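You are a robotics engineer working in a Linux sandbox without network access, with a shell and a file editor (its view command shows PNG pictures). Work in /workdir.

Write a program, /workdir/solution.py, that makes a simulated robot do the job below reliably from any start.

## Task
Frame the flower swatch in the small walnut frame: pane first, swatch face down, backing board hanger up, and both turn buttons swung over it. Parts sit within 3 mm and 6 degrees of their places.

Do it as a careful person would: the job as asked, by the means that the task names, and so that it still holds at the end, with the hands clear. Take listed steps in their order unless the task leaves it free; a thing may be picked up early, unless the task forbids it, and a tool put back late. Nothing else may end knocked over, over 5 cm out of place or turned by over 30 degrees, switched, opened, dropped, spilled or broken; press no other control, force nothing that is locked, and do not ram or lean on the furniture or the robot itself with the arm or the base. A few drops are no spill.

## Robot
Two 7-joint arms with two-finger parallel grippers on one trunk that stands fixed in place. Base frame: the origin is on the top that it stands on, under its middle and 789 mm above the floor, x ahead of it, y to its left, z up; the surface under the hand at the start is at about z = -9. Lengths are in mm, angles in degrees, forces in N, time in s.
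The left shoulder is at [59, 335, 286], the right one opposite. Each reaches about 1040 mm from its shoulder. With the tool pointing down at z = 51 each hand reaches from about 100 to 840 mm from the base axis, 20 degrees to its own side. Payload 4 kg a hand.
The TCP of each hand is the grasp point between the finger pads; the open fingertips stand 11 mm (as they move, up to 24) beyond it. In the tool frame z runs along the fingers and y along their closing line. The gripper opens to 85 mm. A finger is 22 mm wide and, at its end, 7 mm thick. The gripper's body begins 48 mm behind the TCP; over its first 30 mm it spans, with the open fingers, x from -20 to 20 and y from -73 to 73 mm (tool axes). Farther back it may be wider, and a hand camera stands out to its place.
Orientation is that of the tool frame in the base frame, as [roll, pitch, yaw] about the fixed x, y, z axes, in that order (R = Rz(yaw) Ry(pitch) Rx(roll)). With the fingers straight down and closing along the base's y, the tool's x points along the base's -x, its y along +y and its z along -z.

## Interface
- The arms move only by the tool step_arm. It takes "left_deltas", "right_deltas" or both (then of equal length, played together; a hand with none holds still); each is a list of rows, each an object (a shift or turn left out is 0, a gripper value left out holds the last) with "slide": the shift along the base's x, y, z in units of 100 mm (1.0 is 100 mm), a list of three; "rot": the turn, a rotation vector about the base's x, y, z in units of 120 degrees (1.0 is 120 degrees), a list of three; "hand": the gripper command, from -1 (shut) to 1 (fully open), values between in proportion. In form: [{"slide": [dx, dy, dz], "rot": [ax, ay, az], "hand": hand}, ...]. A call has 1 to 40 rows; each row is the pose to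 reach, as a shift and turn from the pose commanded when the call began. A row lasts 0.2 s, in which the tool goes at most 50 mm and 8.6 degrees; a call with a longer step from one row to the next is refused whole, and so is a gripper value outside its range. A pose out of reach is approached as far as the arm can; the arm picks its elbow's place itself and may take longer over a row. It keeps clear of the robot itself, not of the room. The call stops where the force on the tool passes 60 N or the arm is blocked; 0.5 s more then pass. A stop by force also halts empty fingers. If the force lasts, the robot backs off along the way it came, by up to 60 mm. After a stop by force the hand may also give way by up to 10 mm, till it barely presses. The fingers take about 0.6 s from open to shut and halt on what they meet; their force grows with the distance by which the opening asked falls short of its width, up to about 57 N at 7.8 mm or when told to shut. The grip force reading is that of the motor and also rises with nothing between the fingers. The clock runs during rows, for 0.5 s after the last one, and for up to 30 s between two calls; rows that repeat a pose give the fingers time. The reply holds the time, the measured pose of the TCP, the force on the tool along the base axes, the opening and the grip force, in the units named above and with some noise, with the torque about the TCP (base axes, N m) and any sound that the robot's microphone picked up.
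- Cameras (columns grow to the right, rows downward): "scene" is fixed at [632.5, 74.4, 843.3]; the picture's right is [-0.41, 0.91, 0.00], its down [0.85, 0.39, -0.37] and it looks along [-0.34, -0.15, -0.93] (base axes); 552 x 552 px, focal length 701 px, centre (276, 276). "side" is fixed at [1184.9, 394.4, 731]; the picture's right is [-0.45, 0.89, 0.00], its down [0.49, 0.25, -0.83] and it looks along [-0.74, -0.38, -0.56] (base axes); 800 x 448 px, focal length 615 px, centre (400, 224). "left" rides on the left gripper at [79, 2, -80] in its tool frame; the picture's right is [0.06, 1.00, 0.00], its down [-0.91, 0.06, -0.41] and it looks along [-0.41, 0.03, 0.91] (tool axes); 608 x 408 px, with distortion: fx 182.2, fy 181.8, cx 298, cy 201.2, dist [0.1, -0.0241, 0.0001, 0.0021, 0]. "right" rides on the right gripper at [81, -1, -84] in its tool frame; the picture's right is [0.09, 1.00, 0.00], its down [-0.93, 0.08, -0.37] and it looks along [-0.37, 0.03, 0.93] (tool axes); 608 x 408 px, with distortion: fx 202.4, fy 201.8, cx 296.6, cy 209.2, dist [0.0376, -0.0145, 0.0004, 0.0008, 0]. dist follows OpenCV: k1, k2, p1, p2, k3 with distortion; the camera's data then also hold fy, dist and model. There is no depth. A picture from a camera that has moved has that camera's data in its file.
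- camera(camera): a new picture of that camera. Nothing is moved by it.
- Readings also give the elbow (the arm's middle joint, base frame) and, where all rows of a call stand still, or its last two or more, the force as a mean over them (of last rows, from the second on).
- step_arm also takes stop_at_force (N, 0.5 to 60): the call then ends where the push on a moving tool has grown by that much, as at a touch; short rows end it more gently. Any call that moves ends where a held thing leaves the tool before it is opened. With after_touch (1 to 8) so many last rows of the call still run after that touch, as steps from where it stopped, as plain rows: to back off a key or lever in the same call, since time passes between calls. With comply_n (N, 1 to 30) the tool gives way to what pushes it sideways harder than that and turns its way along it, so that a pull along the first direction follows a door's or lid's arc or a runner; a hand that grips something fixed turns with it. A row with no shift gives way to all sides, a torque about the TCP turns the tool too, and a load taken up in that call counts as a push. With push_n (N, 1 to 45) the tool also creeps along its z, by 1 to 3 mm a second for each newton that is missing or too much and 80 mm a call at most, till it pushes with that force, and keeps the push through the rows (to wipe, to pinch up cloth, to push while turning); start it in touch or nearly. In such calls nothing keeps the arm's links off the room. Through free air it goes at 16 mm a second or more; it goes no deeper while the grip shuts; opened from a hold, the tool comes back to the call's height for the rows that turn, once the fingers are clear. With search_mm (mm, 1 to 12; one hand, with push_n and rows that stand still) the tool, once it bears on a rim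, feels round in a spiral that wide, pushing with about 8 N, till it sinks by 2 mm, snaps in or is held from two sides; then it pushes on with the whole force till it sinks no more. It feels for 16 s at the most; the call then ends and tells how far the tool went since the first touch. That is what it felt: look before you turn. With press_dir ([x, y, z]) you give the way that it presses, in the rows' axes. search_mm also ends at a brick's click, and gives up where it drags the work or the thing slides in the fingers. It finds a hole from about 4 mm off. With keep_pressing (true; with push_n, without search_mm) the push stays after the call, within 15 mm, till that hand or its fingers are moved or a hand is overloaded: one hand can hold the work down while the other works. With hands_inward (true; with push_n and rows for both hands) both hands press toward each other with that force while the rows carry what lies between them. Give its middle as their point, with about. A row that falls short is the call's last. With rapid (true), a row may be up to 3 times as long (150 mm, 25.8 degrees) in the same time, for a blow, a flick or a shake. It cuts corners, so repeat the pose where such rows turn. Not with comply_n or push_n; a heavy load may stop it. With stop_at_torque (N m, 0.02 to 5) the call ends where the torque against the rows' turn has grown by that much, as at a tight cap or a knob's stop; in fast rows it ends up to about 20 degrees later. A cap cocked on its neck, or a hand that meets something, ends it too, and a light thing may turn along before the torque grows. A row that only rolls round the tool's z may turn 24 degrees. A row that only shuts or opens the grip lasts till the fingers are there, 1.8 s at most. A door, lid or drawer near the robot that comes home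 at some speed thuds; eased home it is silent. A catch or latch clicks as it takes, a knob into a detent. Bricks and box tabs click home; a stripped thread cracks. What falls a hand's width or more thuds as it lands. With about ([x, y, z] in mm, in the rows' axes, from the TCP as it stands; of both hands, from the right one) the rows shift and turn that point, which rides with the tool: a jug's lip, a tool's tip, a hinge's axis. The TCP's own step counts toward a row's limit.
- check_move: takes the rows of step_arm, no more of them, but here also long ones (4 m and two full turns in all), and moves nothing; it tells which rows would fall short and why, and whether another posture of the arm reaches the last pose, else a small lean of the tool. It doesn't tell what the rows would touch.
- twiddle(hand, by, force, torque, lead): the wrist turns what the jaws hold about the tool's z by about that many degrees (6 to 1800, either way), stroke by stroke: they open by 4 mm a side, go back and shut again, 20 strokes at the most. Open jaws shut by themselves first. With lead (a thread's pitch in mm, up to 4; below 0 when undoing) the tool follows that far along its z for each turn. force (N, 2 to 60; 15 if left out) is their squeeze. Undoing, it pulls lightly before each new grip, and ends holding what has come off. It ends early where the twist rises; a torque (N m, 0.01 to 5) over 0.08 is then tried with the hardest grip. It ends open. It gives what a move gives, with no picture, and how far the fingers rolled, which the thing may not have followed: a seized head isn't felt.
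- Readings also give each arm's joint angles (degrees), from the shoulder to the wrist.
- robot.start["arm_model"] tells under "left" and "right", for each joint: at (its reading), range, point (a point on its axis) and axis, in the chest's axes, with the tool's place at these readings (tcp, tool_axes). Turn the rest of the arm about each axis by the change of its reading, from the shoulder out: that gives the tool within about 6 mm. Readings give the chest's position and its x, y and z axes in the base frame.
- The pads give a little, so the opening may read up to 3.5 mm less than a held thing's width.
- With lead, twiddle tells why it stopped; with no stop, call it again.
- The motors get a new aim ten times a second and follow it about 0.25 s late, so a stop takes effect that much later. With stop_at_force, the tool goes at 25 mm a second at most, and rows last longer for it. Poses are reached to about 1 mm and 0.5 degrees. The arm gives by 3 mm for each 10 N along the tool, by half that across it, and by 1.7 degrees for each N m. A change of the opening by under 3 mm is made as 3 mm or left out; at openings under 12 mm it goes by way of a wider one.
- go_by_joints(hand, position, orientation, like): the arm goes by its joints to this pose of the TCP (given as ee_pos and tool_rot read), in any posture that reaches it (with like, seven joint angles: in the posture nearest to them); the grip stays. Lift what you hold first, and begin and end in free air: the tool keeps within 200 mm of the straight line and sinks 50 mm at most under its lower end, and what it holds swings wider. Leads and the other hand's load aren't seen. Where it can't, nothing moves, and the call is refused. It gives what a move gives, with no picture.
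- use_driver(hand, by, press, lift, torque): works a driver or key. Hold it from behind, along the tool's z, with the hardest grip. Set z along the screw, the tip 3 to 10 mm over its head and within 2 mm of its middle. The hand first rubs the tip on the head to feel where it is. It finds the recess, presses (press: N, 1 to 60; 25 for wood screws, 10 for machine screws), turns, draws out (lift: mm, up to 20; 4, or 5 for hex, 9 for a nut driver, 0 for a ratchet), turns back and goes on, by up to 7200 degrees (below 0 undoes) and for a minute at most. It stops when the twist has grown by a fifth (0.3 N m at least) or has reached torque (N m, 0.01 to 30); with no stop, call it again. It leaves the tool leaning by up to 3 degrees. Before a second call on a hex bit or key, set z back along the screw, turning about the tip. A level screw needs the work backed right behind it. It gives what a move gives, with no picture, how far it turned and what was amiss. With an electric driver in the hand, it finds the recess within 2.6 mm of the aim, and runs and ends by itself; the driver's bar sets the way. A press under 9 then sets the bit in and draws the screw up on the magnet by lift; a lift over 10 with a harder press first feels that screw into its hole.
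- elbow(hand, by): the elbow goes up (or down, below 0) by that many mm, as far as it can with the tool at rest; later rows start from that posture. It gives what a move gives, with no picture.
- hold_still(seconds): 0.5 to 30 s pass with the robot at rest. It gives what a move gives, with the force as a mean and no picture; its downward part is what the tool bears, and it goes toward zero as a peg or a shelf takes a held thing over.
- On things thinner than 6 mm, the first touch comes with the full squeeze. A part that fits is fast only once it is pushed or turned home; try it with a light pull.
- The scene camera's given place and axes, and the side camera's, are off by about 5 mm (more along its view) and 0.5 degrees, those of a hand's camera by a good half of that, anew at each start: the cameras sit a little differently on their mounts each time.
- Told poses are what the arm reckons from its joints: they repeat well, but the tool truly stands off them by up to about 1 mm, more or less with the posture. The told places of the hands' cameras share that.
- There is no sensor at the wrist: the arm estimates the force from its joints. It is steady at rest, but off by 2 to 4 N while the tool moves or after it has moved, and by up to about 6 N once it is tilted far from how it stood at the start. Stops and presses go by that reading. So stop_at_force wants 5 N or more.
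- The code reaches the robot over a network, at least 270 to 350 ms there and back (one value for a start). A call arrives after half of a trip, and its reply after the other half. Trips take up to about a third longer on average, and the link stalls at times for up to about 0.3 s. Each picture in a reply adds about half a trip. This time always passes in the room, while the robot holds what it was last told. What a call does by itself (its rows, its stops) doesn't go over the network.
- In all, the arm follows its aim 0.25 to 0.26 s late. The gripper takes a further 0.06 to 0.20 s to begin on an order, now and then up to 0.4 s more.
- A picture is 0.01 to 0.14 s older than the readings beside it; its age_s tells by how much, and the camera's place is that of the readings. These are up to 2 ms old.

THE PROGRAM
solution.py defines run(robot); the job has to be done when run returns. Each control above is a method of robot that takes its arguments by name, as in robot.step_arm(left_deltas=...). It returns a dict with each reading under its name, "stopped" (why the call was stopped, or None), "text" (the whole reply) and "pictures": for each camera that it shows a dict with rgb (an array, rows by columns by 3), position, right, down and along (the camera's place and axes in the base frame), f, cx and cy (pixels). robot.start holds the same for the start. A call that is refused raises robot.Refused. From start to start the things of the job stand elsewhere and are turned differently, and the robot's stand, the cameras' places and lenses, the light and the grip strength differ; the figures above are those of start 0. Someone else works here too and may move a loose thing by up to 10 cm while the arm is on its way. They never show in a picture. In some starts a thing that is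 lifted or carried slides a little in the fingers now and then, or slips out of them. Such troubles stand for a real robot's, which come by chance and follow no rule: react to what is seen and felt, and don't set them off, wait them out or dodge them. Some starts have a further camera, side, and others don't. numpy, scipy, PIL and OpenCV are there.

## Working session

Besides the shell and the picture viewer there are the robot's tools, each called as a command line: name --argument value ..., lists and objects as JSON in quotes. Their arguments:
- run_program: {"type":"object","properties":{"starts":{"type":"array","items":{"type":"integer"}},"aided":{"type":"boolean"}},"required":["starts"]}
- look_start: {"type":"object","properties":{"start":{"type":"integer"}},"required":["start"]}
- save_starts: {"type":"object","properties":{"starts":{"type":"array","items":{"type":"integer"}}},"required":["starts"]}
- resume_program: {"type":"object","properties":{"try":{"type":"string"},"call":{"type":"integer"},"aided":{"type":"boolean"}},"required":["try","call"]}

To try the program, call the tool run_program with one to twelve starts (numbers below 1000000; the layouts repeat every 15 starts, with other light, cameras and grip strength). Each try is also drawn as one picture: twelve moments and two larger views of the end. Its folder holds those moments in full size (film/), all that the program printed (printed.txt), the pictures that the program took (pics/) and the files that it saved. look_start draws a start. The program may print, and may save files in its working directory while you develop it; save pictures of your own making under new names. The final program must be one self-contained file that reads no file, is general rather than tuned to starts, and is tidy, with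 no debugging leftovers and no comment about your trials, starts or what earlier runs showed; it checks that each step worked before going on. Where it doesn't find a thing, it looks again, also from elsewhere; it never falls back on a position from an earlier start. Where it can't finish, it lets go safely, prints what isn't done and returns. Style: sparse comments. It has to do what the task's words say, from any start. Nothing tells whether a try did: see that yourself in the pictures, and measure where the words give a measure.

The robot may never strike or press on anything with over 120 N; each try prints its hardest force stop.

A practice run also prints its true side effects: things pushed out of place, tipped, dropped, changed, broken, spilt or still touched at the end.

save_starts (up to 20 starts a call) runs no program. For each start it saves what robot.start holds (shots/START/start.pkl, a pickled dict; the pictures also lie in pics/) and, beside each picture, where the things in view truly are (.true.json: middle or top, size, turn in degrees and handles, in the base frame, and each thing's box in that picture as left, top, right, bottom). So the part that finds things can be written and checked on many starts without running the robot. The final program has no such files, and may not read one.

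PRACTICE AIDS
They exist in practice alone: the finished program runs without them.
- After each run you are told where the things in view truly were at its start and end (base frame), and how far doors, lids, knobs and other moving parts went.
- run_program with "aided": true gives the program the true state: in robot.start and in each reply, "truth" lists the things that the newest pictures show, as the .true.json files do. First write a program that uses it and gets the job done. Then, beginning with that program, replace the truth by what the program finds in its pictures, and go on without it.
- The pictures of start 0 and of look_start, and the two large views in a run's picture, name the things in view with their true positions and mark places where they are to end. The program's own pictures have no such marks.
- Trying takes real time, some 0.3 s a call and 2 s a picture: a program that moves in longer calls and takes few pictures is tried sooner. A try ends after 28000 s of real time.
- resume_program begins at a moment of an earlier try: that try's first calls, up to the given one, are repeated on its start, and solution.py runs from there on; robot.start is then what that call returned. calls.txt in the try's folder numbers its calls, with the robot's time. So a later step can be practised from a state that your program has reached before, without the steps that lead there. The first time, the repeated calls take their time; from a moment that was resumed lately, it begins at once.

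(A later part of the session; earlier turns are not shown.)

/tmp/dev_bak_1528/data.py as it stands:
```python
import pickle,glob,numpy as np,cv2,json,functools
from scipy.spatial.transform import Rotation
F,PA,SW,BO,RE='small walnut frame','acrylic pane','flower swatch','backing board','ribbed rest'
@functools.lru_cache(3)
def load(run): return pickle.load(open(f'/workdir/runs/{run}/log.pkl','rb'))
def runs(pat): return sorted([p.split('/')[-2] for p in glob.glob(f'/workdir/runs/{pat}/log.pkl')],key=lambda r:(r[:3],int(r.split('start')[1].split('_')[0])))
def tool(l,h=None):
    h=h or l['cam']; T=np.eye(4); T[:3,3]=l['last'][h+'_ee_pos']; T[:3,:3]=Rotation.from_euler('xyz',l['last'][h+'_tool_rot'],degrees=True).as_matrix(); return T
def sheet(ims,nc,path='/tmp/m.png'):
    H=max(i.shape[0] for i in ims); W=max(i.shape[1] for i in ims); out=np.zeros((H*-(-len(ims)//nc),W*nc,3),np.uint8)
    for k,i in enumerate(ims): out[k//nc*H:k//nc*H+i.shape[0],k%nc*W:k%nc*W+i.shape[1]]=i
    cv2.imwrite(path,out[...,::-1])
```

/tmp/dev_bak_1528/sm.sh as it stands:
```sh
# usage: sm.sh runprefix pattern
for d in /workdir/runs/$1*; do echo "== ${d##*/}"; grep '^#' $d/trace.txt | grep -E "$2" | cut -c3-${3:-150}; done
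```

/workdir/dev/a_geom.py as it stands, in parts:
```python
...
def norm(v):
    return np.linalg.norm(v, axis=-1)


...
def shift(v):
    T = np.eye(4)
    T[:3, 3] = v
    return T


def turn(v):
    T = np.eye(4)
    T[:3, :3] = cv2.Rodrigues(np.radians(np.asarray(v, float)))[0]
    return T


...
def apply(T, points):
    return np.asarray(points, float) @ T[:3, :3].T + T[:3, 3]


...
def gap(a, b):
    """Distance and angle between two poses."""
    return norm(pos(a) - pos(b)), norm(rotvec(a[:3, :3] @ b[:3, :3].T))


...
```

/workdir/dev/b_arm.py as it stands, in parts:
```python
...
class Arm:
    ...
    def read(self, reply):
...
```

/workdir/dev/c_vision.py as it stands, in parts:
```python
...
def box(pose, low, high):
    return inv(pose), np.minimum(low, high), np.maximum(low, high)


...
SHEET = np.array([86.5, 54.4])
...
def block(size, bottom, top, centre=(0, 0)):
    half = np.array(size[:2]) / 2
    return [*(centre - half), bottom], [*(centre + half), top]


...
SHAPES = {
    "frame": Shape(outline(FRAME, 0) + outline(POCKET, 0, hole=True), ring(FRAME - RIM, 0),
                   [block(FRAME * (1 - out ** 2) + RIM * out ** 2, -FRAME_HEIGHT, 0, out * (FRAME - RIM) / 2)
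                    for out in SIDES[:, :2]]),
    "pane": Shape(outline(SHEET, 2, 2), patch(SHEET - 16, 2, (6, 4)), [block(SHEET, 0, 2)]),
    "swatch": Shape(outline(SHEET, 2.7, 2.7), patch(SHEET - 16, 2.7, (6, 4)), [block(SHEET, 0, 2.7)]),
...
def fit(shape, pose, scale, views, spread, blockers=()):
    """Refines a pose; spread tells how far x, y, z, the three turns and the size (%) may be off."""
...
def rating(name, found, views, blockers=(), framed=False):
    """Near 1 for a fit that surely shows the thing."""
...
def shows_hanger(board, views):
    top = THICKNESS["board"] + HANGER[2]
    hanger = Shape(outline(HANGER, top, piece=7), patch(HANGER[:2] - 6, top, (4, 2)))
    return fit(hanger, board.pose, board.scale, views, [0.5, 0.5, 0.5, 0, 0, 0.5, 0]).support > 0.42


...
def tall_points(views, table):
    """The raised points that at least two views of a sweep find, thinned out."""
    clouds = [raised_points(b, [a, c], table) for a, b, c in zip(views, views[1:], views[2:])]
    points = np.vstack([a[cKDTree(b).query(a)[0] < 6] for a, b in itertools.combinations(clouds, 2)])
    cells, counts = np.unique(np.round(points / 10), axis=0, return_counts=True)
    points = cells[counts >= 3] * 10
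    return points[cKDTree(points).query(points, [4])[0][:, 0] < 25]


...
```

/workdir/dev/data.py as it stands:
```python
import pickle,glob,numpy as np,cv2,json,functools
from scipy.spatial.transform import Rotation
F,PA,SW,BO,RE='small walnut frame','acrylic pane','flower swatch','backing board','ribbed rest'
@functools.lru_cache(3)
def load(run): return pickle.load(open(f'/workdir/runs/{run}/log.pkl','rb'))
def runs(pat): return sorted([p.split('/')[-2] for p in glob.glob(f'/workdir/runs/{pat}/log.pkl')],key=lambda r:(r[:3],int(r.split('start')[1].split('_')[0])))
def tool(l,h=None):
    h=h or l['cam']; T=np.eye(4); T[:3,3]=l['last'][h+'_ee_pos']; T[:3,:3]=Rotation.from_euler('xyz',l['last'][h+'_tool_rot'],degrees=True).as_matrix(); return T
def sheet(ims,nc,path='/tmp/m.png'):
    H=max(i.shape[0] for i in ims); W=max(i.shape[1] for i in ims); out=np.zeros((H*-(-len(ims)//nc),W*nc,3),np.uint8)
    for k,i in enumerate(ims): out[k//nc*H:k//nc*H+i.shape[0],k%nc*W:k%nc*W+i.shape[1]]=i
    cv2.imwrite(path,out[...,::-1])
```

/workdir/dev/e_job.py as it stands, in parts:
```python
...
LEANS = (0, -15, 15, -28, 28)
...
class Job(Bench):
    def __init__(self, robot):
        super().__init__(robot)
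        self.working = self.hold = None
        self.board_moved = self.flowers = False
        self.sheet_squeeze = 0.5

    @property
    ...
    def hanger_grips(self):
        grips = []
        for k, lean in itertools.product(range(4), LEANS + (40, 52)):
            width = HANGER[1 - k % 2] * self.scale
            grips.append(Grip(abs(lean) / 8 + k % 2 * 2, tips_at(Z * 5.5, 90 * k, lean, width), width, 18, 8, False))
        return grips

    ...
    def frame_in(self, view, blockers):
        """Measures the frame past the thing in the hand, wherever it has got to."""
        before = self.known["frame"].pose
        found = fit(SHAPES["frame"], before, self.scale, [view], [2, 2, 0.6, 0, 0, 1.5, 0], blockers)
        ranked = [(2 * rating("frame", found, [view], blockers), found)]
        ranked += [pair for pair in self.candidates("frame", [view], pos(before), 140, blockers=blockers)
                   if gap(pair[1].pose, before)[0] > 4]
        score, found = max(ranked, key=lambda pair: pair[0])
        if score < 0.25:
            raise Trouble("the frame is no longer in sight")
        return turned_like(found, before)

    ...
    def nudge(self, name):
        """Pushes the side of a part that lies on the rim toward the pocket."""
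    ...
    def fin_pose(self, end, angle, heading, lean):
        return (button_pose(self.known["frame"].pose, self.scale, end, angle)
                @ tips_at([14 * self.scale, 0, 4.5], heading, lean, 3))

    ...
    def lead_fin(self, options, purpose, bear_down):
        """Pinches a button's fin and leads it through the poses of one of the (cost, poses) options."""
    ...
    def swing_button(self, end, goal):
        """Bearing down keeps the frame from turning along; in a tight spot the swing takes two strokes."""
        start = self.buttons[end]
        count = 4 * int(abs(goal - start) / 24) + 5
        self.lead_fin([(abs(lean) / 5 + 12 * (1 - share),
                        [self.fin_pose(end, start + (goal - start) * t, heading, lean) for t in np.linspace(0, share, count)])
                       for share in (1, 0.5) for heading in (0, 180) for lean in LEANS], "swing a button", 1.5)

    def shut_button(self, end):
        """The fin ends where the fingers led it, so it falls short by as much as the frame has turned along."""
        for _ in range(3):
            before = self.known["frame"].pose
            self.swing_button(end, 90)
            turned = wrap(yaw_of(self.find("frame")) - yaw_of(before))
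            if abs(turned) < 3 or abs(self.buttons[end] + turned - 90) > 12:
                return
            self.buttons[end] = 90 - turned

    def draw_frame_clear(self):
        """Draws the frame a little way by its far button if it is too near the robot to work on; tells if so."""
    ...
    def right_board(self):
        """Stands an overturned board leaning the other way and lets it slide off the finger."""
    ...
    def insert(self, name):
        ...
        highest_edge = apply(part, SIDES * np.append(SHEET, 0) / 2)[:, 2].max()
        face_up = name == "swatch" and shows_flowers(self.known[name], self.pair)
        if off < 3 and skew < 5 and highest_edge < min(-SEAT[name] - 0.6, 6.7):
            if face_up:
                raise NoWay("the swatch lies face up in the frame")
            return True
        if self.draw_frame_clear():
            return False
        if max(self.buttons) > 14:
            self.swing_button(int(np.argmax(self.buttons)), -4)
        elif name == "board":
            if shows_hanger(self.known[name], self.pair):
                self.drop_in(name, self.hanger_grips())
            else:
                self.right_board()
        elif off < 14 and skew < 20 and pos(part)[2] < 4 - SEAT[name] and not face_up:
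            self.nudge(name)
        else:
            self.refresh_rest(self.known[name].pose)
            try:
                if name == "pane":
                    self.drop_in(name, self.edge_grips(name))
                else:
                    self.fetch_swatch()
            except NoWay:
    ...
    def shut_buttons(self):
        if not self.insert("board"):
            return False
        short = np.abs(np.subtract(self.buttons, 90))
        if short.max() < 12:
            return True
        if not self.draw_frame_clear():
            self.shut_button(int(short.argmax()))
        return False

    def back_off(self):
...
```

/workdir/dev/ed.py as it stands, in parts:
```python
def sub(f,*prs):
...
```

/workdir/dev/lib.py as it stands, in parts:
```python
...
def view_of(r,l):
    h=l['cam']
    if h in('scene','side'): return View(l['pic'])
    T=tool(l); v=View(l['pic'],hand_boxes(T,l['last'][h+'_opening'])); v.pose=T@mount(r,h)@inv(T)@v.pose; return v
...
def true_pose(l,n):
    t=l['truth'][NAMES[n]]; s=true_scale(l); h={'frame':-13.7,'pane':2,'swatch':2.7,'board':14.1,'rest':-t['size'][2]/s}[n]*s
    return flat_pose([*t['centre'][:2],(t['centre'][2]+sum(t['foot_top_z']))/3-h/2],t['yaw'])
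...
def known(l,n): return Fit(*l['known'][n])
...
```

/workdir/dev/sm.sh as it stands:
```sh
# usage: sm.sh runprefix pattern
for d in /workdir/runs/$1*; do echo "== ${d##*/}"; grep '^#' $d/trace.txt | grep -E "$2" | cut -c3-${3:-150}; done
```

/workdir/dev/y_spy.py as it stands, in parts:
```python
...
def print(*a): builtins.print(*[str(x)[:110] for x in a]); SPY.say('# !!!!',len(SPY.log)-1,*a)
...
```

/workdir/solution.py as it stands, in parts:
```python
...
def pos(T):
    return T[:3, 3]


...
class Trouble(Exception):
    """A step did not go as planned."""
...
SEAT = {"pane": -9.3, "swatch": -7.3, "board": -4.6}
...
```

```bash
cd /workdir/dev && cat > t71.py <<'E'
exec(open('lib.py').read())
import sys
from multiprocessing import Pool
def one(r):
    try: L=load(r)
    except Exception: return None
    if len(L)<13: return None
    out=[]
    P=L[-1]['tall']; T=L[-1]['truth']
    if len(P):
        keep=cKDTree(P).query(P,[12])[0][:,0]<50
        for n in('pen pot','glue bottle'):
            if n in T:
                m=norm(P[:,:2]-T[n]['centre'][:2])<70
                if (m&~keep).any(): out.append(f"{r} {n} lost {(m&~keep).sum()} of {m.sum()} top {P[m,2].max()} -> {P[m&keep,2].max(initial=0)}")
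    G=[]
    dice=np.random.default_rng(0)
    for i,l in enumerate(L):
        if l['tag'].endswith(('/drop_in:board','/drop_in:pane')) and F in l['truth']:
            n=l['tag'].split(':')[-1]; v=view_of(r,l); s=l['scale']
            bl=[box(true_pose(l,n),*block(SHEET*s+3,0,3))]; B=known(l,'frame').pose
            if gap(B,true_pose(l,'frame'))[0]>4: continue
            sc=[]
            for k in range(7):
                W=B if k==0 else shift(apply(turn(Z*dice.uniform(0,360)),X*dice.uniform(15,100)))@B@turn(Z*dice.normal()*4)
                f=fit(SHAPES['frame'],W,s,[v],[2,2,.6,0,0,1.5,0],bl); sc.append(rating('frame',f,[v],bl))
            G.append(sc)
    return out,G
R=runs('02[5-9]_*')+runs('03[0-37]_*')
with Pool(4,maxtasksperchild=2) as p: res=[x for x in p.map(one,R,1) if x]
for o,_ in res:
    for l in o: print(l)
G=np.array(sum([g for _,g in res],[]))
print(len(G),'true',np.sort(G[:,0])[:25]); print('false pct',np.percentile(G[:,1:],[50,80,90,95,98,99,100]))
for th in(.03,.05,.08,.125): print(th,(G[:,0]<th).mean().round(3),(G[:,1:]>th).mean().round(3))
E
nproc; time python3 t71.py
```

```text
2
027_start144 glue bottle lost 1 of 1 top 230.0 -> 0.0
027_start149 glue bottle lost 4 of 4 top 60.0 -> 0.0
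028_start144 glue bottle lost 2 of 238 top 200.0 -> 170.0
030_start149 pen pot lost 5 of 67 top 100.0 -> 100.0
030_start194 pen pot lost 4 of 86 top 100.0 -> 100.0
032_start164 pen pot lost 1 of 66 top 90.0 -> 90.0
032_start224 pen pot lost 3 of 53 top 90.0 -> 90.0
308 true [0.05 0.09 0.1  0.11 0.13 0.14 0.14 0.15 0.15 0.17 0.18 0.19 0.19 0.19 0.19 0.19 0.2  0.2  0.22 0.22 0.23 0.24 0.24 0.24 0.25]
false pct [0.   0.01 0.01 0.03 0.08 0.15 0.43]
0.03 0.0 0.053
0.05 0.003 0.034
0.08 0.003 0.022
0.125 0.013 0.012
real	0m30.569s
user	0m53.506s
sys	0m2.854s
```

```bash
cd /workdir/dev && cat ed.py && cat z_drop.py | head -30 && python3 - <<'E'
from ed import sub
sub('c_vision.py',
'''    """The raised points that at least two views of a sweep find, thinned out."""''',
'''    """The raised points that at least two views of a sweep find, thinned out and rid of stray specks."""''',
'''    return points[cKDTree(points).query(points, [4])[0][:, 0] < 25]''',
'''    return points[np.all(cKDTree(points).query(points, [4, 12])[0] < [25, 50], 1)]''')
sub('e_job.py',
'''        self.sheet_squeeze = 0.5
''','''        self.sheet_squeeze, self.led_home = 0.5, set()
''',
'''        found = fit(SHAPES["frame"], before, self.scale, [view], [2, 2, 0.6, 0, 0, 1.5, 0], blockers)
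        ranked = [(2 * rating("frame", found, [view], blockers), found)]
''','''        in_place = fit(SHAPES["frame"], before, self.scale, [view], [2, 2, 0.6, 0, 0, 1.5, 0], blockers)
        ranked = [(2 * rating("frame", in_place, [view], blockers), in_place)]
''',
'''        if score < 0.25:
            raise Trouble("the frame is no longer''','''        if score < (0.14 if found is in_place else 0.25):
            raise Trouble("the frame is no longer''',
'''in a tight spot the swing takes two strokes."""''','''in a tight spot a long swing stops halfway."""''',
'''        count = 4 * int(abs(goal - start) / 24) + 5
''','''        count, shares = 4 * int(abs(goal - start) / 24) + 5, (1, 0.5) if abs(goal - start) > 55 else (1,)
''',
'''for share in (1, 0.5) for''','''for share in shares for''',
'''            if abs(turned) < 3 or abs(self.buttons[end] + turned - 90) > 12:
                return
            self.buttons[end] = 90 - turned
''','''            if abs(self.buttons[end] + turned - 90) > 12:
                return
            if abs(turned) < 3:
                break
            self.buttons[end] = 90 - turned
        self.led_home.add(end)
''',
'''        start = self.buttons[end]
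''','''        self.led_home.discard(end)
        start = self.buttons[end]
''',
'''        if max(self.buttons) > 14:
''','''        nearly_in = off < 14 and skew < 20 and pos(part)[2] < 4 - SEAT[name] and not face_up
        if max(self.buttons) > 14:
''',
'''            if shows_hanger(self.known[name], self.pair):
                self.drop_in(name, self.hanger_grips())
            else:
                self.right_board()
        elif off < 14 and skew < 20 and pos(part)[2] < 4 - SEAT[name] and not face_up:
''','''            if not shows_hanger(self.known[name], self.pair):
                self.right_board()
            elif nearly_in and len(self.setbacks) % 2 == 0:
                self.nudge(name)
            else:
                self.drop_in(name, self.hanger_grips())
        elif nearly_in:
''',
'''        short = np.abs(np.subtract(self.buttons, 90))
        if short.max() < 12:
            return True
        if not self.draw_frame_clear():
            self.shut_button(int(short.argmax()))
        return False
''','''        undone = [(angle, end) for end, angle in enumerate(self.buttons) if end not in self.led_home or abs(angle - 90) > 12]
        if undone and not self.draw_frame_clear():
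            self.shut_button(min(undone)[1])
        return not undone
''')
E
cat > z_bias.py <<'E'

def variant(j):
    f=Job.in_hand; d=Job.drop_in; st=dict(n=0); dice=np.random.default_rng(int(abs(j.middle[0])*1000))
    b=apply(turn(Z*dice.uniform(0,360)),X*dice.uniform(2.5,4)); w=dice.normal()*2
    def in_hand(s,arm,n,*a):
        r=f(s,arm,n,*a)
        return shift(b)@r@turn(Z*w) if n=='board' and st['n']==1 else r
    def drop_in(s,n,g):
        st['n']+=n=='board'; return d(s,n,g)
    Job.in_hand=in_hand; Job.drop_in=drop_in
E
sh mk.sh y_spy.py z_bias.py; cat mk.sh; tail -3 ../solution.py; python3 -c "
from scipy.spatial import cKDTree; import numpy as np
for n in (0,3,20):
    p=np.random.rand(n,3); print(p[np.all(cKDTree(p).query(p,[4,12])[0]<[25,50],1)].shape)"
```

```text
def sub(f,*prs):
    p='/workdir/dev/'+f; s=open(p).read()
    for a,b in zip(prs[::2],prs[1::2]):
        if isinstance(a,tuple):
            i=s.index(a[0]); j=s.index(a[1],i+1) if a[1] else len(s); s=s[:i]+b+s[j:]
        else:
            assert s.count(a)==1,(s.count(a),a); s=s.replace(a,b)
    open(p,'w').write(s)
def variant(j):
    rng=np.random.default_rng(int(j.robot.start['pictures']['scene']['rgb'].sum())); go=j.go; rg=j.regrip
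    left={'drop_in:pane':int(rng.random()<.6),'lay_in':1,'drop_in:board':int(rng.random()<.3),'slide':int(rng.random()<.6)}
    def g(arm,T,**how):
        tag=SPY.stack[-1]
        if len(j.load) and left.get(tag) and 'heights' not in how:
            left[tag]-=1; path=j.route(arm,arm.aim,T,**how); f=rng.uniform(.25,1); arm.follow(path[:max(2,int(len(path)*f))]); arm.grip(arm.opening+25); SPY.say('# INJECT',tag,round(f,2))
            raise Trouble('dropped '+tag)
        go(arm,T,**how)
    def r(arm,T):
        if left['slide'] and not left['lay_in']: left['slide']=0; d=rng.uniform(6,15); T=shift(Z*d)@T; SPY.say('# INJECT slide',round(d))
        rg(arm,T)
    j.go=g; j.regrip=r
1705 ../solution.py
cd /workdir/dev; cat [a-h]_*.py "$@" > ../solution.py; python -m pyflakes ../solution.py 2>/dev/null | head; python -c "import ast;ast.parse(open('/workdir/solution.py').read())"; wc -l ../solution.py
    def drop_in(s,n,g):
        st['n']+=n=='board'; return d(s,n,g)
    Job.in_hand=in_hand; Job.drop_in=drop_in
(0, 3)
(0, 3)
(20, 3)
```

```bash
cd /workdir/dev && python3 - <<'E'
from ed import sub
sub('e_job.py',
('''        start = self.buttons[end]
''','''    def shut_button('''),
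'''        start, swing = self.buttons[end], goal - self.buttons[end]
        strokes = [(0, swing)] + ([(6 * (90 / swing) ** 2, swing / 2)] if abs(swing) > 36 else [])
        self.lead_fin([(cost + abs(lean) / 5, [self.fin_pose(end, start + angle, heading, lean)
                                               for angle in np.linspace(0, stroke, 4 * int(abs(swing) / 24) + 5)])
                       for cost, stroke in strokes for heading in (0, 180) for lean in LEANS], "swing a button", 1.5)

''')
E
sh mk.sh y_spy.py z_bias.py
```

```text
1705 ../solution.py
```

run_program --starts '[10500,314,210311,348,354,352,358,359]' --aided true

```text
start 10500: the program ran to its end; ended at 564 s after 278 calls; force stops 0; side effects: none; picture: runs/038_start10500/film.png
truly, at the start (base frame, mm): small walnut frame middle [413.0, 30.0, -2.0], turned -134.0 degrees; acrylic pane middle [581.0, -33.0, 7.0], turned -33.0 degrees; flower swatch middle [440.0, -157.0, 8.0], turned 131.0 degrees; backing board middle [582.0, -38.0, 15.0], turned 75.0 degrees; left turn button middle [443.0, 75.0, 9.0], turned to 0.0 degrees (shut 90.0, open 0.0); pen pot middle [278.0, -240.0, 40.0], turned 163.0 degrees; small canvas middle [277.0, 166.0, 0.0], turned 48.0 degrees; ribbed rest middle [508.0, -98.0, -1.0], turned 41.0 degrees; right turn button middle [384.0, -14.0, 9.0], turned to 0.0 degrees (shut 90.0, open 0.0); teal dotted cotton middle [277.0, 167.0, -9.0], its own corners [[287.0, -27.0, -9.0], [469.0, 173.0, -9.0], [269.0, 357.0, -9.0], [87.0, 157.0, -8.0]], 100% lying open
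truly, at the end (base frame, mm): small walnut frame middle [414.0, 32.0, -2.0], turned -133.0 degrees; acrylic pane middle [415.0, 33.0, -4.0], turned 47.0 degrees; flower swatch middle [414.0, 33.0, -2.0], turned -134.0 degrees; backing board middle [415.0, 32.0, 7.0], turned 47.0 degrees; pen pot middle [278.0, -240.0, 40.0], turned 163.0 degrees; small canvas middle [277.0, 166.0, 0.0], turned 48.0 degrees; teal dotted cotton middle [277.0, 167.0, -9.0], its own corners [[287.0, -27.0, -9.0], [469.0, 173.0, -9.0], [269.0, 357.0, -9.0], [87.0, 157.0, -8.0]], 100% lying open; sponge middle [188.0, 390.0, 7.0]; left turn button middle [443.0, 63.0, 9.0], turned to 89.9 degrees (shut 90.0, open 0.0); right turn button middle [385.0, 1.0, 9.0], turned to 88.4 degrees (shut 90.0, open 0.0)
truly, parts that move: left turn button turns from 90 (shut) to 0 (open) degrees: 0 at the start, 0 to 89.9 on the way, 89.9 at the end; right turn button turns from 90 (shut) to 0 (open) degrees: 0 at the start, 0 to 88.4 on the way, 88.4 at the end
The swatch is framed.

start 314: the program ran to its end; ended at 804 s after 357 calls; force stops 0; side effects: none; picture: runs/038_start314/film.png
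truly, at the start (base frame, mm): small walnut frame middle [204.0, -288.0, 0.0], turned -18.0 degrees; acrylic pane middle [362.0, -455.0, 9.0], turned 104.0 degrees; flower swatch middle [172.0, -457.0, 10.0], turned 92.0 degrees; backing board middle [234.0, -207.0, 14.0], turned 27.0 degrees; pen pot middle [431.0, -66.0, 42.0], turned 136.0 degrees; glue bottle middle [406.0, -299.0, 80.0], turned 126.0 degrees; teal dotted cotton middle [294.0, -104.0, -7.0], its own corners [[155.0, -241.0, -7.0], [426.0, -242.0, -7.0], [429.0, 29.0, -7.0], [159.0, 31.0, -7.0]], 100% lying open; ribbed rest middle [266.0, -453.0, 1.0], turned 2.0 degrees; small canvas middle [250.0, -67.0, 1.0], turned -1.0 degrees; sponge middle [404.0, 142.0, 9.0]; right turn button middle [255.0, -294.0, 10.0], turned to 0.0 degrees (shut 90.0, open 0.0); left turn button middle [154.0, -282.0, 10.0], turned to 0.0 degrees (shut 90.0, open 0.0)
truly, at the end (base frame, mm): small walnut frame middle [232.0, -283.0, 0.0], turned -17.0 degrees; acrylic pane middle [232.0, -283.0, -2.0], turned -18.0 degrees; flower swatch middle [232.0, -283.0, 0.0], turned -18.0 degrees; backing board middle [233.0, -283.0, 8.0], turned -18.0 degrees; sponge middle [404.0, 142.0, 9.0]; ribbed rest middle [259.0, -454.0, 1.0], turned 2.0 degrees
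truly, parts that move: right turn button turns from 90 (shut) to 0 (open) degrees: 0 at the start, 0 to 89.6 on the way, 89.5 at the end; left turn button turns from 90 (shut) to 0 (open) degrees: 0 at the start, 0 to 91.3 on the way, 91.3 at the end
Trying again: the swatch is not between the fingers
The swatch is framed.

start 210311: the program ran to its end; ended at 484 s after 246 calls; force stops 0; side effects: none; picture: runs/038_start210311/film.png
truly, at the start (base frame, mm): small walnut frame middle [389.0, 51.0, 5.0], turned 53.0 degrees; acrylic pane middle [503.0, -55.0, 17.0], turned -57.0 degrees; flower swatch middle [361.0, -154.0, 17.0], turned 126.0 degrees; backing board middle [407.0, 19.0, 18.0], turned -104.0 degrees; ribbed rest middle [430.0, -103.0, 7.0], turned 36.0 degrees; left turn button middle [367.0, 5.0, 16.0], turned to 0.0 degrees (shut 90.0, open 0.0); pen pot middle [229.0, -254.0, 48.0], turned -73.0 degrees; right turn button middle [411.0, 97.0, 16.0], turned to 0.0 degrees (shut 90.0, open 0.0); small canvas middle [229.0, 187.0, 8.0], turned 40.0 degrees; teal dotted cotton middle [229.0, 187.0, -1.0], its own corners [[211.0, -6.0, -1.0], [420.0, 166.0, -1.0], [249.0, 377.0, -1.0], [40.0, 205.0, 0.0]], 100% lying open
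truly, at the end (base frame, mm): small walnut frame middle [392.0, 50.0, 5.0], turned 54.0 degrees; acrylic pane middle [392.0, 50.0, 4.0], turned 55.0 degrees; flower swatch middle [391.0, 49.0, 6.0], turned -125.0 degrees; backing board middle [392.0, 50.0, 14.0], turned -126.0 degrees; pen pot middle [229.0, -254.0, 48.0], turned -73.0 degrees; right turn button middle [415.0, 82.0, 16.0], turned to 89.1 degrees (shut 90.0, open 0.0); small canvas middle [229.0, 187.0, 8.0], turned 40.0 degrees; teal dotted cotton middle [229.0, 187.0, -1.0], its own corners [[211.0, -6.0, -1.0], [420.0, 166.0, -1.0], [249.0, 377.0, -1.0], [40.0, 205.0, 0.0]], 100% lying open; left turn button middle [368.0, 17.0, 16.0], turned to 89.0 degrees (shut 90.0, open 0.0)
truly, parts that move: left turn button turns from 90 (shut) to 0 (open) degrees: 0 at the start, 0 to 89 on the way, 89 at the end; right turn button turns from 90 (shut) to 0 (open) degrees: 0 at the start, 0 to 89.1 on the way, 89.1 at the end
The swatch is framed.

start 348: the program ran to its end; ended at 488 s after 248 calls; force stops 0; side effects: none; picture: runs/038_start348/film.png
truly, at the start (base frame, mm): small walnut frame middle [286.0, -50.0, 5.0], turned 63.0 degrees; acrylic pane middle [529.0, -29.0, 14.0], turned 127.0 degrees; flower swatch middle [377.0, -141.0, 15.0], turned 127.0 degrees; backing board middle [491.0, 18.0, 16.0], turned 37.0 degrees; ribbed rest middle [452.0, -84.0, 6.0], turned 37.0 degrees; right turn button middle [301.0, 4.0, 17.0], turned to 0.0 degrees (shut 90.0, open 0.0); pen pot middle [230.0, -286.0, 47.0], turned -75.0 degrees; left turn button middle [271.0, -103.0, 17.0], turned to 0.0 degrees (shut 90.0, open 0.0); small canvas middle [215.0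, 177.0, 6.0], turned 46.0 degrees; teal dotted cotton middle [215.0, 178.0, -2.0], its own corners [[218.0, -16.0, -2.0], [406.0, 178.0, -2.0], [212.0, 368.0, -2.0], [24.0, 174.0, -1.0]], 100% lying open
truly, at the end (base frame, mm): small walnut frame middle [286.0, -52.0, 5.0], turned 64.0 degrees; acrylic pane middle [286.0, -52.0, 3.0], turned -117.0 degrees; flower swatch middle [286.0, -52.0, 6.0], turned 63.0 degrees; backing board middle [286.0, -52.0, 14.0], turned 64.0 degrees; pen pot middle [230.0, -286.0, 47.0], turned -75.0 degrees; small canvas middle [215.0, 177.0, 6.0], turned 46.0 degrees; teal dotted cotton middle [215.0, 178.0, -2.0], its own corners [[218.0, -16.0, -2.0], [406.0, 178.0, -2.0], [212.0, 368.0, -2.0], [24.0, 174.0, -1.0]], 100% lying open; sponge middle [125.0, 438.0, 14.0]
truly, parts that move: right turn button turns from 90 (shut) to 0 (open) degrees: 0 at the start, 0 to 89.7 on the way, 89.6 at the end; left turn button turns from 90 (shut) to 0 (open) degrees: 0 at the start, 0 to 89.1 on the way, 89.1 at the end
The swatch is framed.

start 354: the program ran to its end; ended at 566 s after 257 calls; force stops 0; side effects: none; picture: runs/038_start354/film.png
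truly, at the start (base frame, mm): small walnut frame middle [250.0, -216.0, 1.0], turned 10.0 degrees; acrylic pane middle [459.0, -295.0, 12.0], turned -67.0 degrees; flower swatch middle [284.0, -325.0, 12.0], turned 100.0 degrees; backing board middle [199.0, -377.0, 1.0], turned -96.0 degrees; glue bottle middle [439.0, -120.0, 82.0], turned 114.0 degrees; ribbed rest middle [373.0, -309.0, 2.0], turned 10.0 degrees; small canvas middle [277.0, 17.0, 3.0], turned 14.0 degrees; teal dotted cotton middle [277.0, 17.0, -6.0], its own corners [[177.0, -149.0, -6.0], [440.0, -84.0, -6.0], [376.0, 180.0, -6.0], [114.0, 114.0, -5.0]], 100% lying open; right turn button middle [302.0, -196.0, 13.0], turned to 0.0 degrees (shut 90.0, open 0.0); sponge middle [305.0, 234.0, 10.0]
truly, at the end (base frame, mm): small walnut frame middle [242.0, -218.0, 1.0], turned 11.0 degrees; acrylic pane middle [241.0, -218.0, -1.0], turned 10.0 degrees; flower swatch middle [241.0, -217.0, 2.0], turned -170.0 degrees; backing board middle [242.0, -218.0, 11.0], turned -170.0 degrees
truly, parts that move: right turn button turns from 90 (shut) to 0 (open) degrees: 0 at the start, 0 to 90.3 on the way, 90.3 at the end; left turn button turns from 90 (shut) to 0 (open) degrees: 0 at the start, 0 to 88.4 on the way, 88.4 at the end
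Trying again: the frame's rim was not where it was seen
The swatch is framed.

start 352: the program ran to its end; ended at 507 s after 255 calls; force stops 0; side effects: none; picture: runs/038_start352/film.png
truly, at the start (base frame, mm): small walnut frame middle [424.0, 17.0, 3.0], turned -105.0 degrees; acrylic pane middle [602.0, 111.0, 12.0], turned -28.0 degrees; flower swatch middle [525.0, -36.0, 13.0], turned 153.0 degrees; backing board middle [554.0, 125.0, 18.0], turned 139.0 degrees; right turn button middle [420.0, -36.0, 14.0], turned to 0.0 degrees (shut 90.0, open 0.0); left turn button middle [428.0, 70.0, 14.0], turned to 0.0 degrees (shut 90.0, open 0.0); ribbed rest middle [562.0, 37.0, 4.0], turned 63.0 degrees; small canvas middle [251.0, 196.0, 5.0], turned 61.0 degrees; teal dotted cotton middle [251.0, 197.0, -3.0], its own corners [[304.0, 10.0, -3.0], [436.0, 245.0, -3.0], [201.0, 380.0, -3.0], [68.0, 144.0, -3.0]], 100% lying open
truly, at the end (base frame, mm): small walnut frame middle [424.0, 17.0, 3.0], turned -103.0 degrees; acrylic pane middle [424.0, 17.0, 1.0], turned -103.0 degrees; flower swatch middle [424.0, 18.0, 4.0], turned 76.0 degrees; backing board middle [425.0, 17.0, 12.0], turned 77.0 degrees; small canvas middle [251.0, 196.0, 5.0], turned 61.0 degrees; teal dotted cotton middle [251.0, 197.0, -3.0], its own corners [[304.0, 10.0, -3.0], [436.0, 245.0, -3.0], [201.0, 380.0, -3.0], [68.0, 144.0, -3.0]], 100% lying open; left turn button middle [434.0, 57.0, 14.0], turned to 89.1 degrees (shut 90.0, open 0.0); sponge middle [116.0, 447.0, 13.0]; ribbed rest middle [562.0, 36.0, 4.0], turned 63.0 degrees
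truly, parts that move: right turn button turns from 90 (shut) to 0 (open) degrees: 0 at the start, 0 to 89.1 on the way, 89.1 at the end; left turn button turns from 90 (shut) to 0 (open) degrees: 0 at the start, 0 to 89.1 on the way, 89.1 at the end
Trying again: the board is no longer where it was
The swatch is framed.

start 358: the program ran to its end; ended at 483 s after 239 calls; force stops 0; side effects: none; picture: runs/038_start358/film.png
truly, at the start (base frame, mm): small walnut frame middle [308.0, -204.0, 5.0], turned -22.0 degrees; acrylic pane middle [362.0, -340.0, 15.0], turned -111.0 degrees; flower swatch middle [189.0, -321.0, 15.0], turned 84.0 degrees; backing board middle [312.0, -285.0, 20.0], turned -38.0 degrees; small canvas middle [283.0, 20.0, 6.0], turned 6.0 degrees; teal dotted cotton middle [284.0, 20.0, -1.0], its own corners [[161.0, -130.0, -1.0], [430.0, -103.0, -1.0], [405.0, 167.0, -1.0], [136.0, 140.0, -1.0]], 100% lying open; right turn button middle [357.0, -213.0, 15.0], turned to 0.0 degrees (shut 90.0, open 0.0); left turn button middle [258.0, -194.0, 15.0], turned to -0.0 degrees (shut 90.0, open 0.0); ribbed rest middle [276.0, -331.0, 6.0], turned -6.0 degrees; sponge middle [392.0, 222.0, 15.0]
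truly, at the end (base frame, mm): small walnut frame middle [307.0, -207.0, 5.0], turned -19.0 degrees; acrylic pane middle [308.0, -208.0, 3.0], turned -19.0 degrees; flower swatch middle [307.0, -207.0, 5.0], turned -19.0 degrees; backing board middle [308.0, -207.0, 13.0], turned -19.0 degrees; sponge middle [392.0, 222.0, 15.0]; ribbed rest middle [274.0, -330.0, 6.0], turned -6.0 degrees; right turn button middle [345.0, -220.0, 15.0], turned to 89.2 degrees (shut 90.0, open 0.0); small canvas middle [283.0, 20.0, 6.0], turned 6.0 degrees
truly, parts that move: right turn button turns from 90 (shut) to 0 (open) degrees: 0 at the start, 0 to 89.2 on the way, 89.2 at the end; left turn button turns from 90 (shut) to 0 (open) degrees: -0 at the start, -0 to 88.4 on the way, 88.4 at the end
The swatch is framed.

start 359: the program ran to its end; ended at 636 s after 299 calls; force stops 0; side effects: none; picture: runs/038_start359/film.png
truly, at the start (base frame, mm): small walnut frame middle [205.0, -288.0, 0.0], turned -18.0 degrees; acrylic pane middle [362.0, -455.0, 9.0], turned 104.0 degrees; flower swatch middle [172.0, -457.0, 10.0], turned 92.0 degrees; backing board middle [234.0, -207.0, 14.0], turned 27.0 degrees; glue bottle middle [406.0, -299.0, 80.0], turned 126.0 degrees; pen pot middle [431.0, -66.0, 42.0], turned 136.0 degrees; ribbed rest middle [266.0, -453.0, 1.0], turned 2.0 degrees; sponge middle [404.0, 142.0, 9.0]; right turn button middle [255.0, -294.0, 10.0], turned to 0.0 degrees (shut 90.0, open 0.0); teal dotted cotton middle [294.0, -104.0, -7.0], its own corners [[155.0, -241.0, -7.0], [426.0, -242.0, -7.0], [429.0, 29.0, -7.0], [159.0, 31.0, -7.0]], 100% lying open; left turn button middle [154.0, -282.0, 10.0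], turned to 0.0 degrees (shut 90.0, open 0.0); small canvas middle [250.0, -67.0, 1.0], turned -1.0 degrees
truly, at the end (base frame, mm): small walnut frame middle [235.0, -279.0, 0.0], turned -13.0 degrees; acrylic pane middle [235.0, -279.0, -2.0], turned -14.0 degrees; flower swatch middle [235.0, -279.0, 0.0], turned 167.0 degrees; backing board middle [235.0, -279.0, 8.0], turned -13.0 degrees; sponge middle [404.0, 142.0, 9.0]; ribbed rest middle [264.0, -454.0, 1.0], turned 2.0 degrees
truly, parts that move: right turn button turns from 90 (shut) to 0 (open) degrees: 0 at the start, 0 to 89.3 on the way, 89.2 at the end; left turn button turns from 90 (shut) to 0 (open) degrees: 0 at the start, 0 to 90.4 on the way, 90.4 at the end
The swatch is framed.
```

```bash
cd /workdir/dev && cp final_v2.py ../solution.py; sh sm.sh 038 'nudge:board|drop_in:board|swing_button|!!!!' 70 | tr '\n' '|' | sed 's/==/\n==/g'
```

```text
== 038_start10500|58 drop_in:board|60 nudge:board|62 nudge:board|65 swing_button (0, 90) [2. 3.] [89.9, 0.0]|68 swing_button (1, 90) [89.  4.] [89.9, 88.4]|!!!! 70 The swatch is framed.|
== 038_start210311|46 drop_in:board|48 nudge:board|50 nudge:board|53 swing_button (1, 90) [8. 3.] [89.0, 0.0]|56 swing_button (0, 90) [ 2. 90.] [89.0, 89.1]|!!!! 58 The swatch is framed.|
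== 038_start314|!!!! 54 Trying again: the swatch is not between the fingers|69 drop_in:board|71 nudge:board|74 swing_button (0, 90) [1. 3.] [0.0, 91.3]|77 swing_button (1, 90) [90. -2.] [46.4, 91.3]|80 swing_button (1, 90) [90. 47.] [89.5, 91.3]|!!!! 82 The swatch is framed.|
== 038_start348|44 drop_in:board|46 nudge:board|48 nudge:board|51 swing_button (0, 90) [3. 4.] [89.6, 0.0]|54 swing_button (1, 90) [89.  3.] [89.6, 89.1]|!!!! 56 The swatch is framed.|
== 038_start352|!!!! 26 Trying again: the board is no longer where it was|54 drop_in:board|56 nudge:board|59 swing_button (0, 90) [5. 6.] [0.0, 89.1]|62 swing_button (1, 90) [90.  6.] [89.1, 89.1]|!!!! 64 The swatch is framed.|
== 038_start354|!!!! 35 Trying again: the frame's rim was not where it was seen|44 drop_in:board|46 nudge:board|48 nudge:board|51 swing_button (0, 90) [-0.  3.] [90.3, 0.0]|54 swing_button (1, 90) [87.  3.] [90.3, 88.4]|!!!! 56 The swatch is framed.|
== 038_start358|48 drop_in:board|50 nudge:board|53 swing_button (1, 90) [4. 2.] [89.2, 0.0]|56 swing_button (0, 90) [ 3. 89.] [89.2, 88.4]|!!!! 58 The swatch is framed.|
== 038_start359|53 drop_in:board|55 nudge:board|57 nudge:board|60 swing_button (0, 90) [2. 6.] [1.2, 90.4]|63 swing_button (1, 90) [88.  4.] [89.2, 90.4]|!!!! 65 The swatch is framed.|
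```

```bash
cd /workdir/runs && grep -B22 -A8 '!!!! 54' 038_start314/trace.txt | cut -c1-150; echo; grep -B9 -A1 '!!!! 35' 038_start354/trace.txt | cut -c1-210; echo;  grep -B7 -A0 '!!!! 26' 038_start352/trace.txt | cut -c1-150; cd ../dev; python3 - <<'E'
import pickle,numpy as np,cv2
ims=[]
for r,i in(('038_start314',54),('038_start314',56),('038_start352',26)):
    L=pickle.load(open(f'../runs/{r}/log.pkl','rb')); ims.append(L[i]['pic']['rgb'][...,::-1])
cv2.imwrite('/tmp/m.png',np.hstack(ims))
E
```

```text
# 53 map_tall_things 375 1 [ 512.2 -445.7  147.7]
    r 25 t 428.8 [92.0, -704.1, 285.3] F [0.5, 0.3, 0.0] o 85.2 0.1 [ 38 -44  80 100  43  90  13]
   check_move r 22 every row is in reach
   approach:swatch r 2 t 431.4 [92.1, -704.1, 285.3] F [0.5, 0.2, -0.1] o 14.8 0.0 [ 38 -44  80 100  43  90  13]
   approach:swatch r 30 t 438.3 [216.8, -455.0, 45.0] F [-0.3, 0.6, -0.6] o 14.8 0.1 [124 -79 117 111  50 100  47]
   pic 54 right scoop_up:swatch/approach:swatch
# 54 approach:swatch right
   scoop_up:swatch r 12 t 442.2 [216.5, -455.8, 26.8] F [0.9, -0.3, 2.3] o 14.8 0.0 [124 -81 119 111  52 100  47]
   scoop_up:swatch r 14 t 445.8 [202.8, -456.1, 24.0] F [2.7, 1.7, 7.6] o 14.8 0.1 [123 -82 119 113  53  98  46]
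      ~ swatch [166.0, -458.0, 10.0] 92.0 0 [8.0, 11.0]
      ~ rest [264.0, -454.0, 1.0] 2.0 0 [-7.0, 8.0]
   scoop_up:swatch r 7 t 448.1 [197.1, -456.5, 43.9] F [-1.0, 0.7, -2.1] o 3.2 73.1 [122 -79 118 115  50  99  46]
      ~ swatch [157.0, -459.0, 24.0] 92.0 19 [15.0, 34.0]
# 54 pinched:swatch 3.2 [-0.9 -6.6 -4.5]
# 54 scoop_up:swatch 35 -1 6.6 -0.0 15 right
   lay_in r 15 t 452.0 [260.7, -453.2, 79.2] F [-0.8, -0.2, -0.5] o 3.2 73.3 [ 93 -62  85 144  69  71  38]
      ~ swatch [254.0, -454.0, 35.0] 93.0 75 [10.0, 59.0]
   regrip r 2 t 453.5 [260.7, -453.3, 79.2] F [-0.7, -0.4, -0.7] o 12.8 0.1 [ 93 -62  85 144  69  71  38]
      ~ swatch [276.0, -453.0, 10.0] 93.0 0 [8.0, 11.0]
   regrip r 6 t 455.6 [259.9, -459.3, 65.5] F [-0.1, 0.1, -0.7] o 12.8 0.1 [ 82 -74  86 136  64  73  57]
   regrip r 3 t 457.3 [259.9, -459.3, 65.6] F [0.0, -0.1, -0.6] o 0.0 62.1 [ 82 -74  86 136  64  73  57]
# 54 regrip
# !!!! 54 Trying again: the swatch is not between the fingers
   back_off r 2 t 458.8 [259.9, -459.3, 65.5] F [0.1, 0.2, -0.5] o 12.0 0.1 [ 82 -74  86 136  64  73  57]
   back_off r 5 t 460.6 [260.7, -458.7, 95.6] F [-0.9, -0.7, -1.0] o 12.0 0.1 [ 82 -71  81 134  58  75  59]
# 54 back_off
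   find:frame r 23 t 466.2 [91.8, -704.4, 285.7] F [0.7, 0.1, -0.1] o 12.0 0.0 [ 37 -40  84 100  40  86  16]
   check_move l 11 every row is in reach
   find:frame l 36 t 474.7 [251.3, -225.9, 93.2] F [1.3, -0.6, 0.2] o 84.8 0.0 [ 86  51  31  73 -27  63   6]
   pic 55 left /find:frame
   find:frame l 9 t 478.0 [177.0, -271.0, 93.3] F [2.1, -0.3, -1.2] o 84.8 0.0 [ 93  54  31  66 -28  67  -3]

# 35 find:frame sup0.79 s1.013 err[-0.  -0.3  0.7] yaw-0.3 tilt0.0/0 [-0.  2.] [0.0, 0.0]
# 35 find:swatch sup0.90 s1.013 err[ 0.9 -5.2  1.4] yaw-0.3 tilt0.4/180 REL [ 0.3 -4.   0.7] -0.0 0.4
   check_move l 4 every row is in reach
   nudge:swatch l 2 t 302.4 [194.3, -230.5, 96.8] F [0.5, -1.2, 2.1] o 0.0 58.1 [ 74  48  -4  74   4  58 -44]
   nudge:swatch l 12 t 305.7 [258.0, -259.0, 46.4] F [-0.4, -0.4, 3.1] o 0.0 58.3 [ 65  58 -15  64  15  60   0]
   nudge:swatch l 13 t 309.1 [258.0, -260.0, 31.9] F [0.1, 0.4, 8.2] o 0.0 62.9 [ 65  59 -14  64  15  59   0]
      ~ frame [250.0, -215.0, 1.0] 10.0 0 [-6.0, 8.0]
      ~ pane [250.0, -215.0, -1.0] 10.0 0 [-2.0, 0.0]
      ~ swatch [250.0, -214.0, 2.0] -170.0 180 [0.0, 3.0]
# !!!! 35 Trying again: the frame's rim was not where it was seen
   back_off l 2 t 311.4 [258.0, -259.9, 32.3] F [1.0, -1.6, 3.1] o 11.9 0.1 [ 65  59 -15  64  15  59   0]

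   pic 25 left /find:board
# 25 find:board sup0.96 s0.960 err[ 0.4 -0.8  0.9] yaw-0.6 tilt18.0/19
   check_move l 9 every row is in reach
   approach:board l 2 t 135.8 [510.6, 161.0, 93.8] F [-0.1, 0.2, 1.8] o 29.5 0.0 [21 37  1 96 -1 46 65]
   approach:board l 14 t 139.5 [541.7, 131.0, 63.7] F [-0.8, 0.5, -1.5] o 29.5 0.0 [ 25  37   5 110 -18  16  36]
      ~ board [486.0, 131.0, 3.0] 145.0 0 [-4.0, 10.0]
   pic 26 left take:board/approach:board
# !!!! 26 Trying again: the board is no longer where it was
```

View /tmp/m.png

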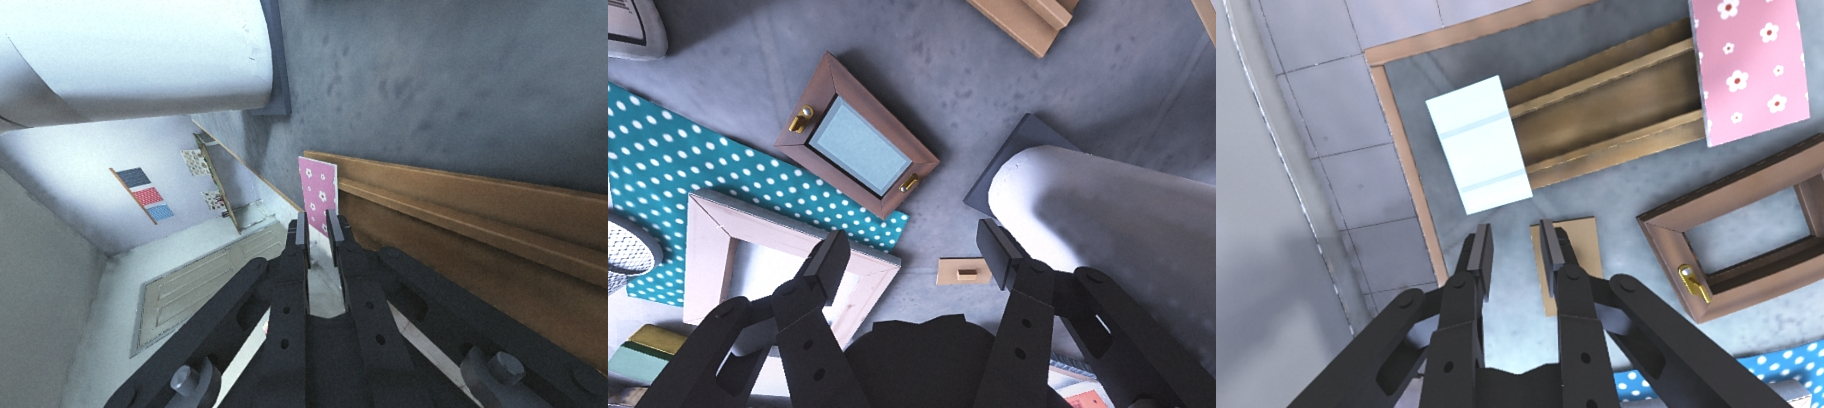

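```bash
cd /workdir/dev && sh mk.sh && cp ../solution.py final_v3.py && diff final_v2.py final_v3.py | grep -c '^>' ; awk 'length>120{print FILENAME": "FNR": "length}' [a-h]_*.py; grep -n -E 'open\(|pickle|truth|SPY' ../solution.py; python -m pyflakes --version
```

```text
1625 ../solution.py
28
c_vision.py: 227: 123
c_vision.py: 272: 121
c_vision.py: 277: 123
d_bench.py: 44: 122
d_bench.py: 61: 121
d_bench.py: 67: 121
d_bench.py: 178: 122
e_job.py: 262: 123
e_job.py: 547: 124
e_job.py: 583: 125
python3.13: No module named pyflakes
```

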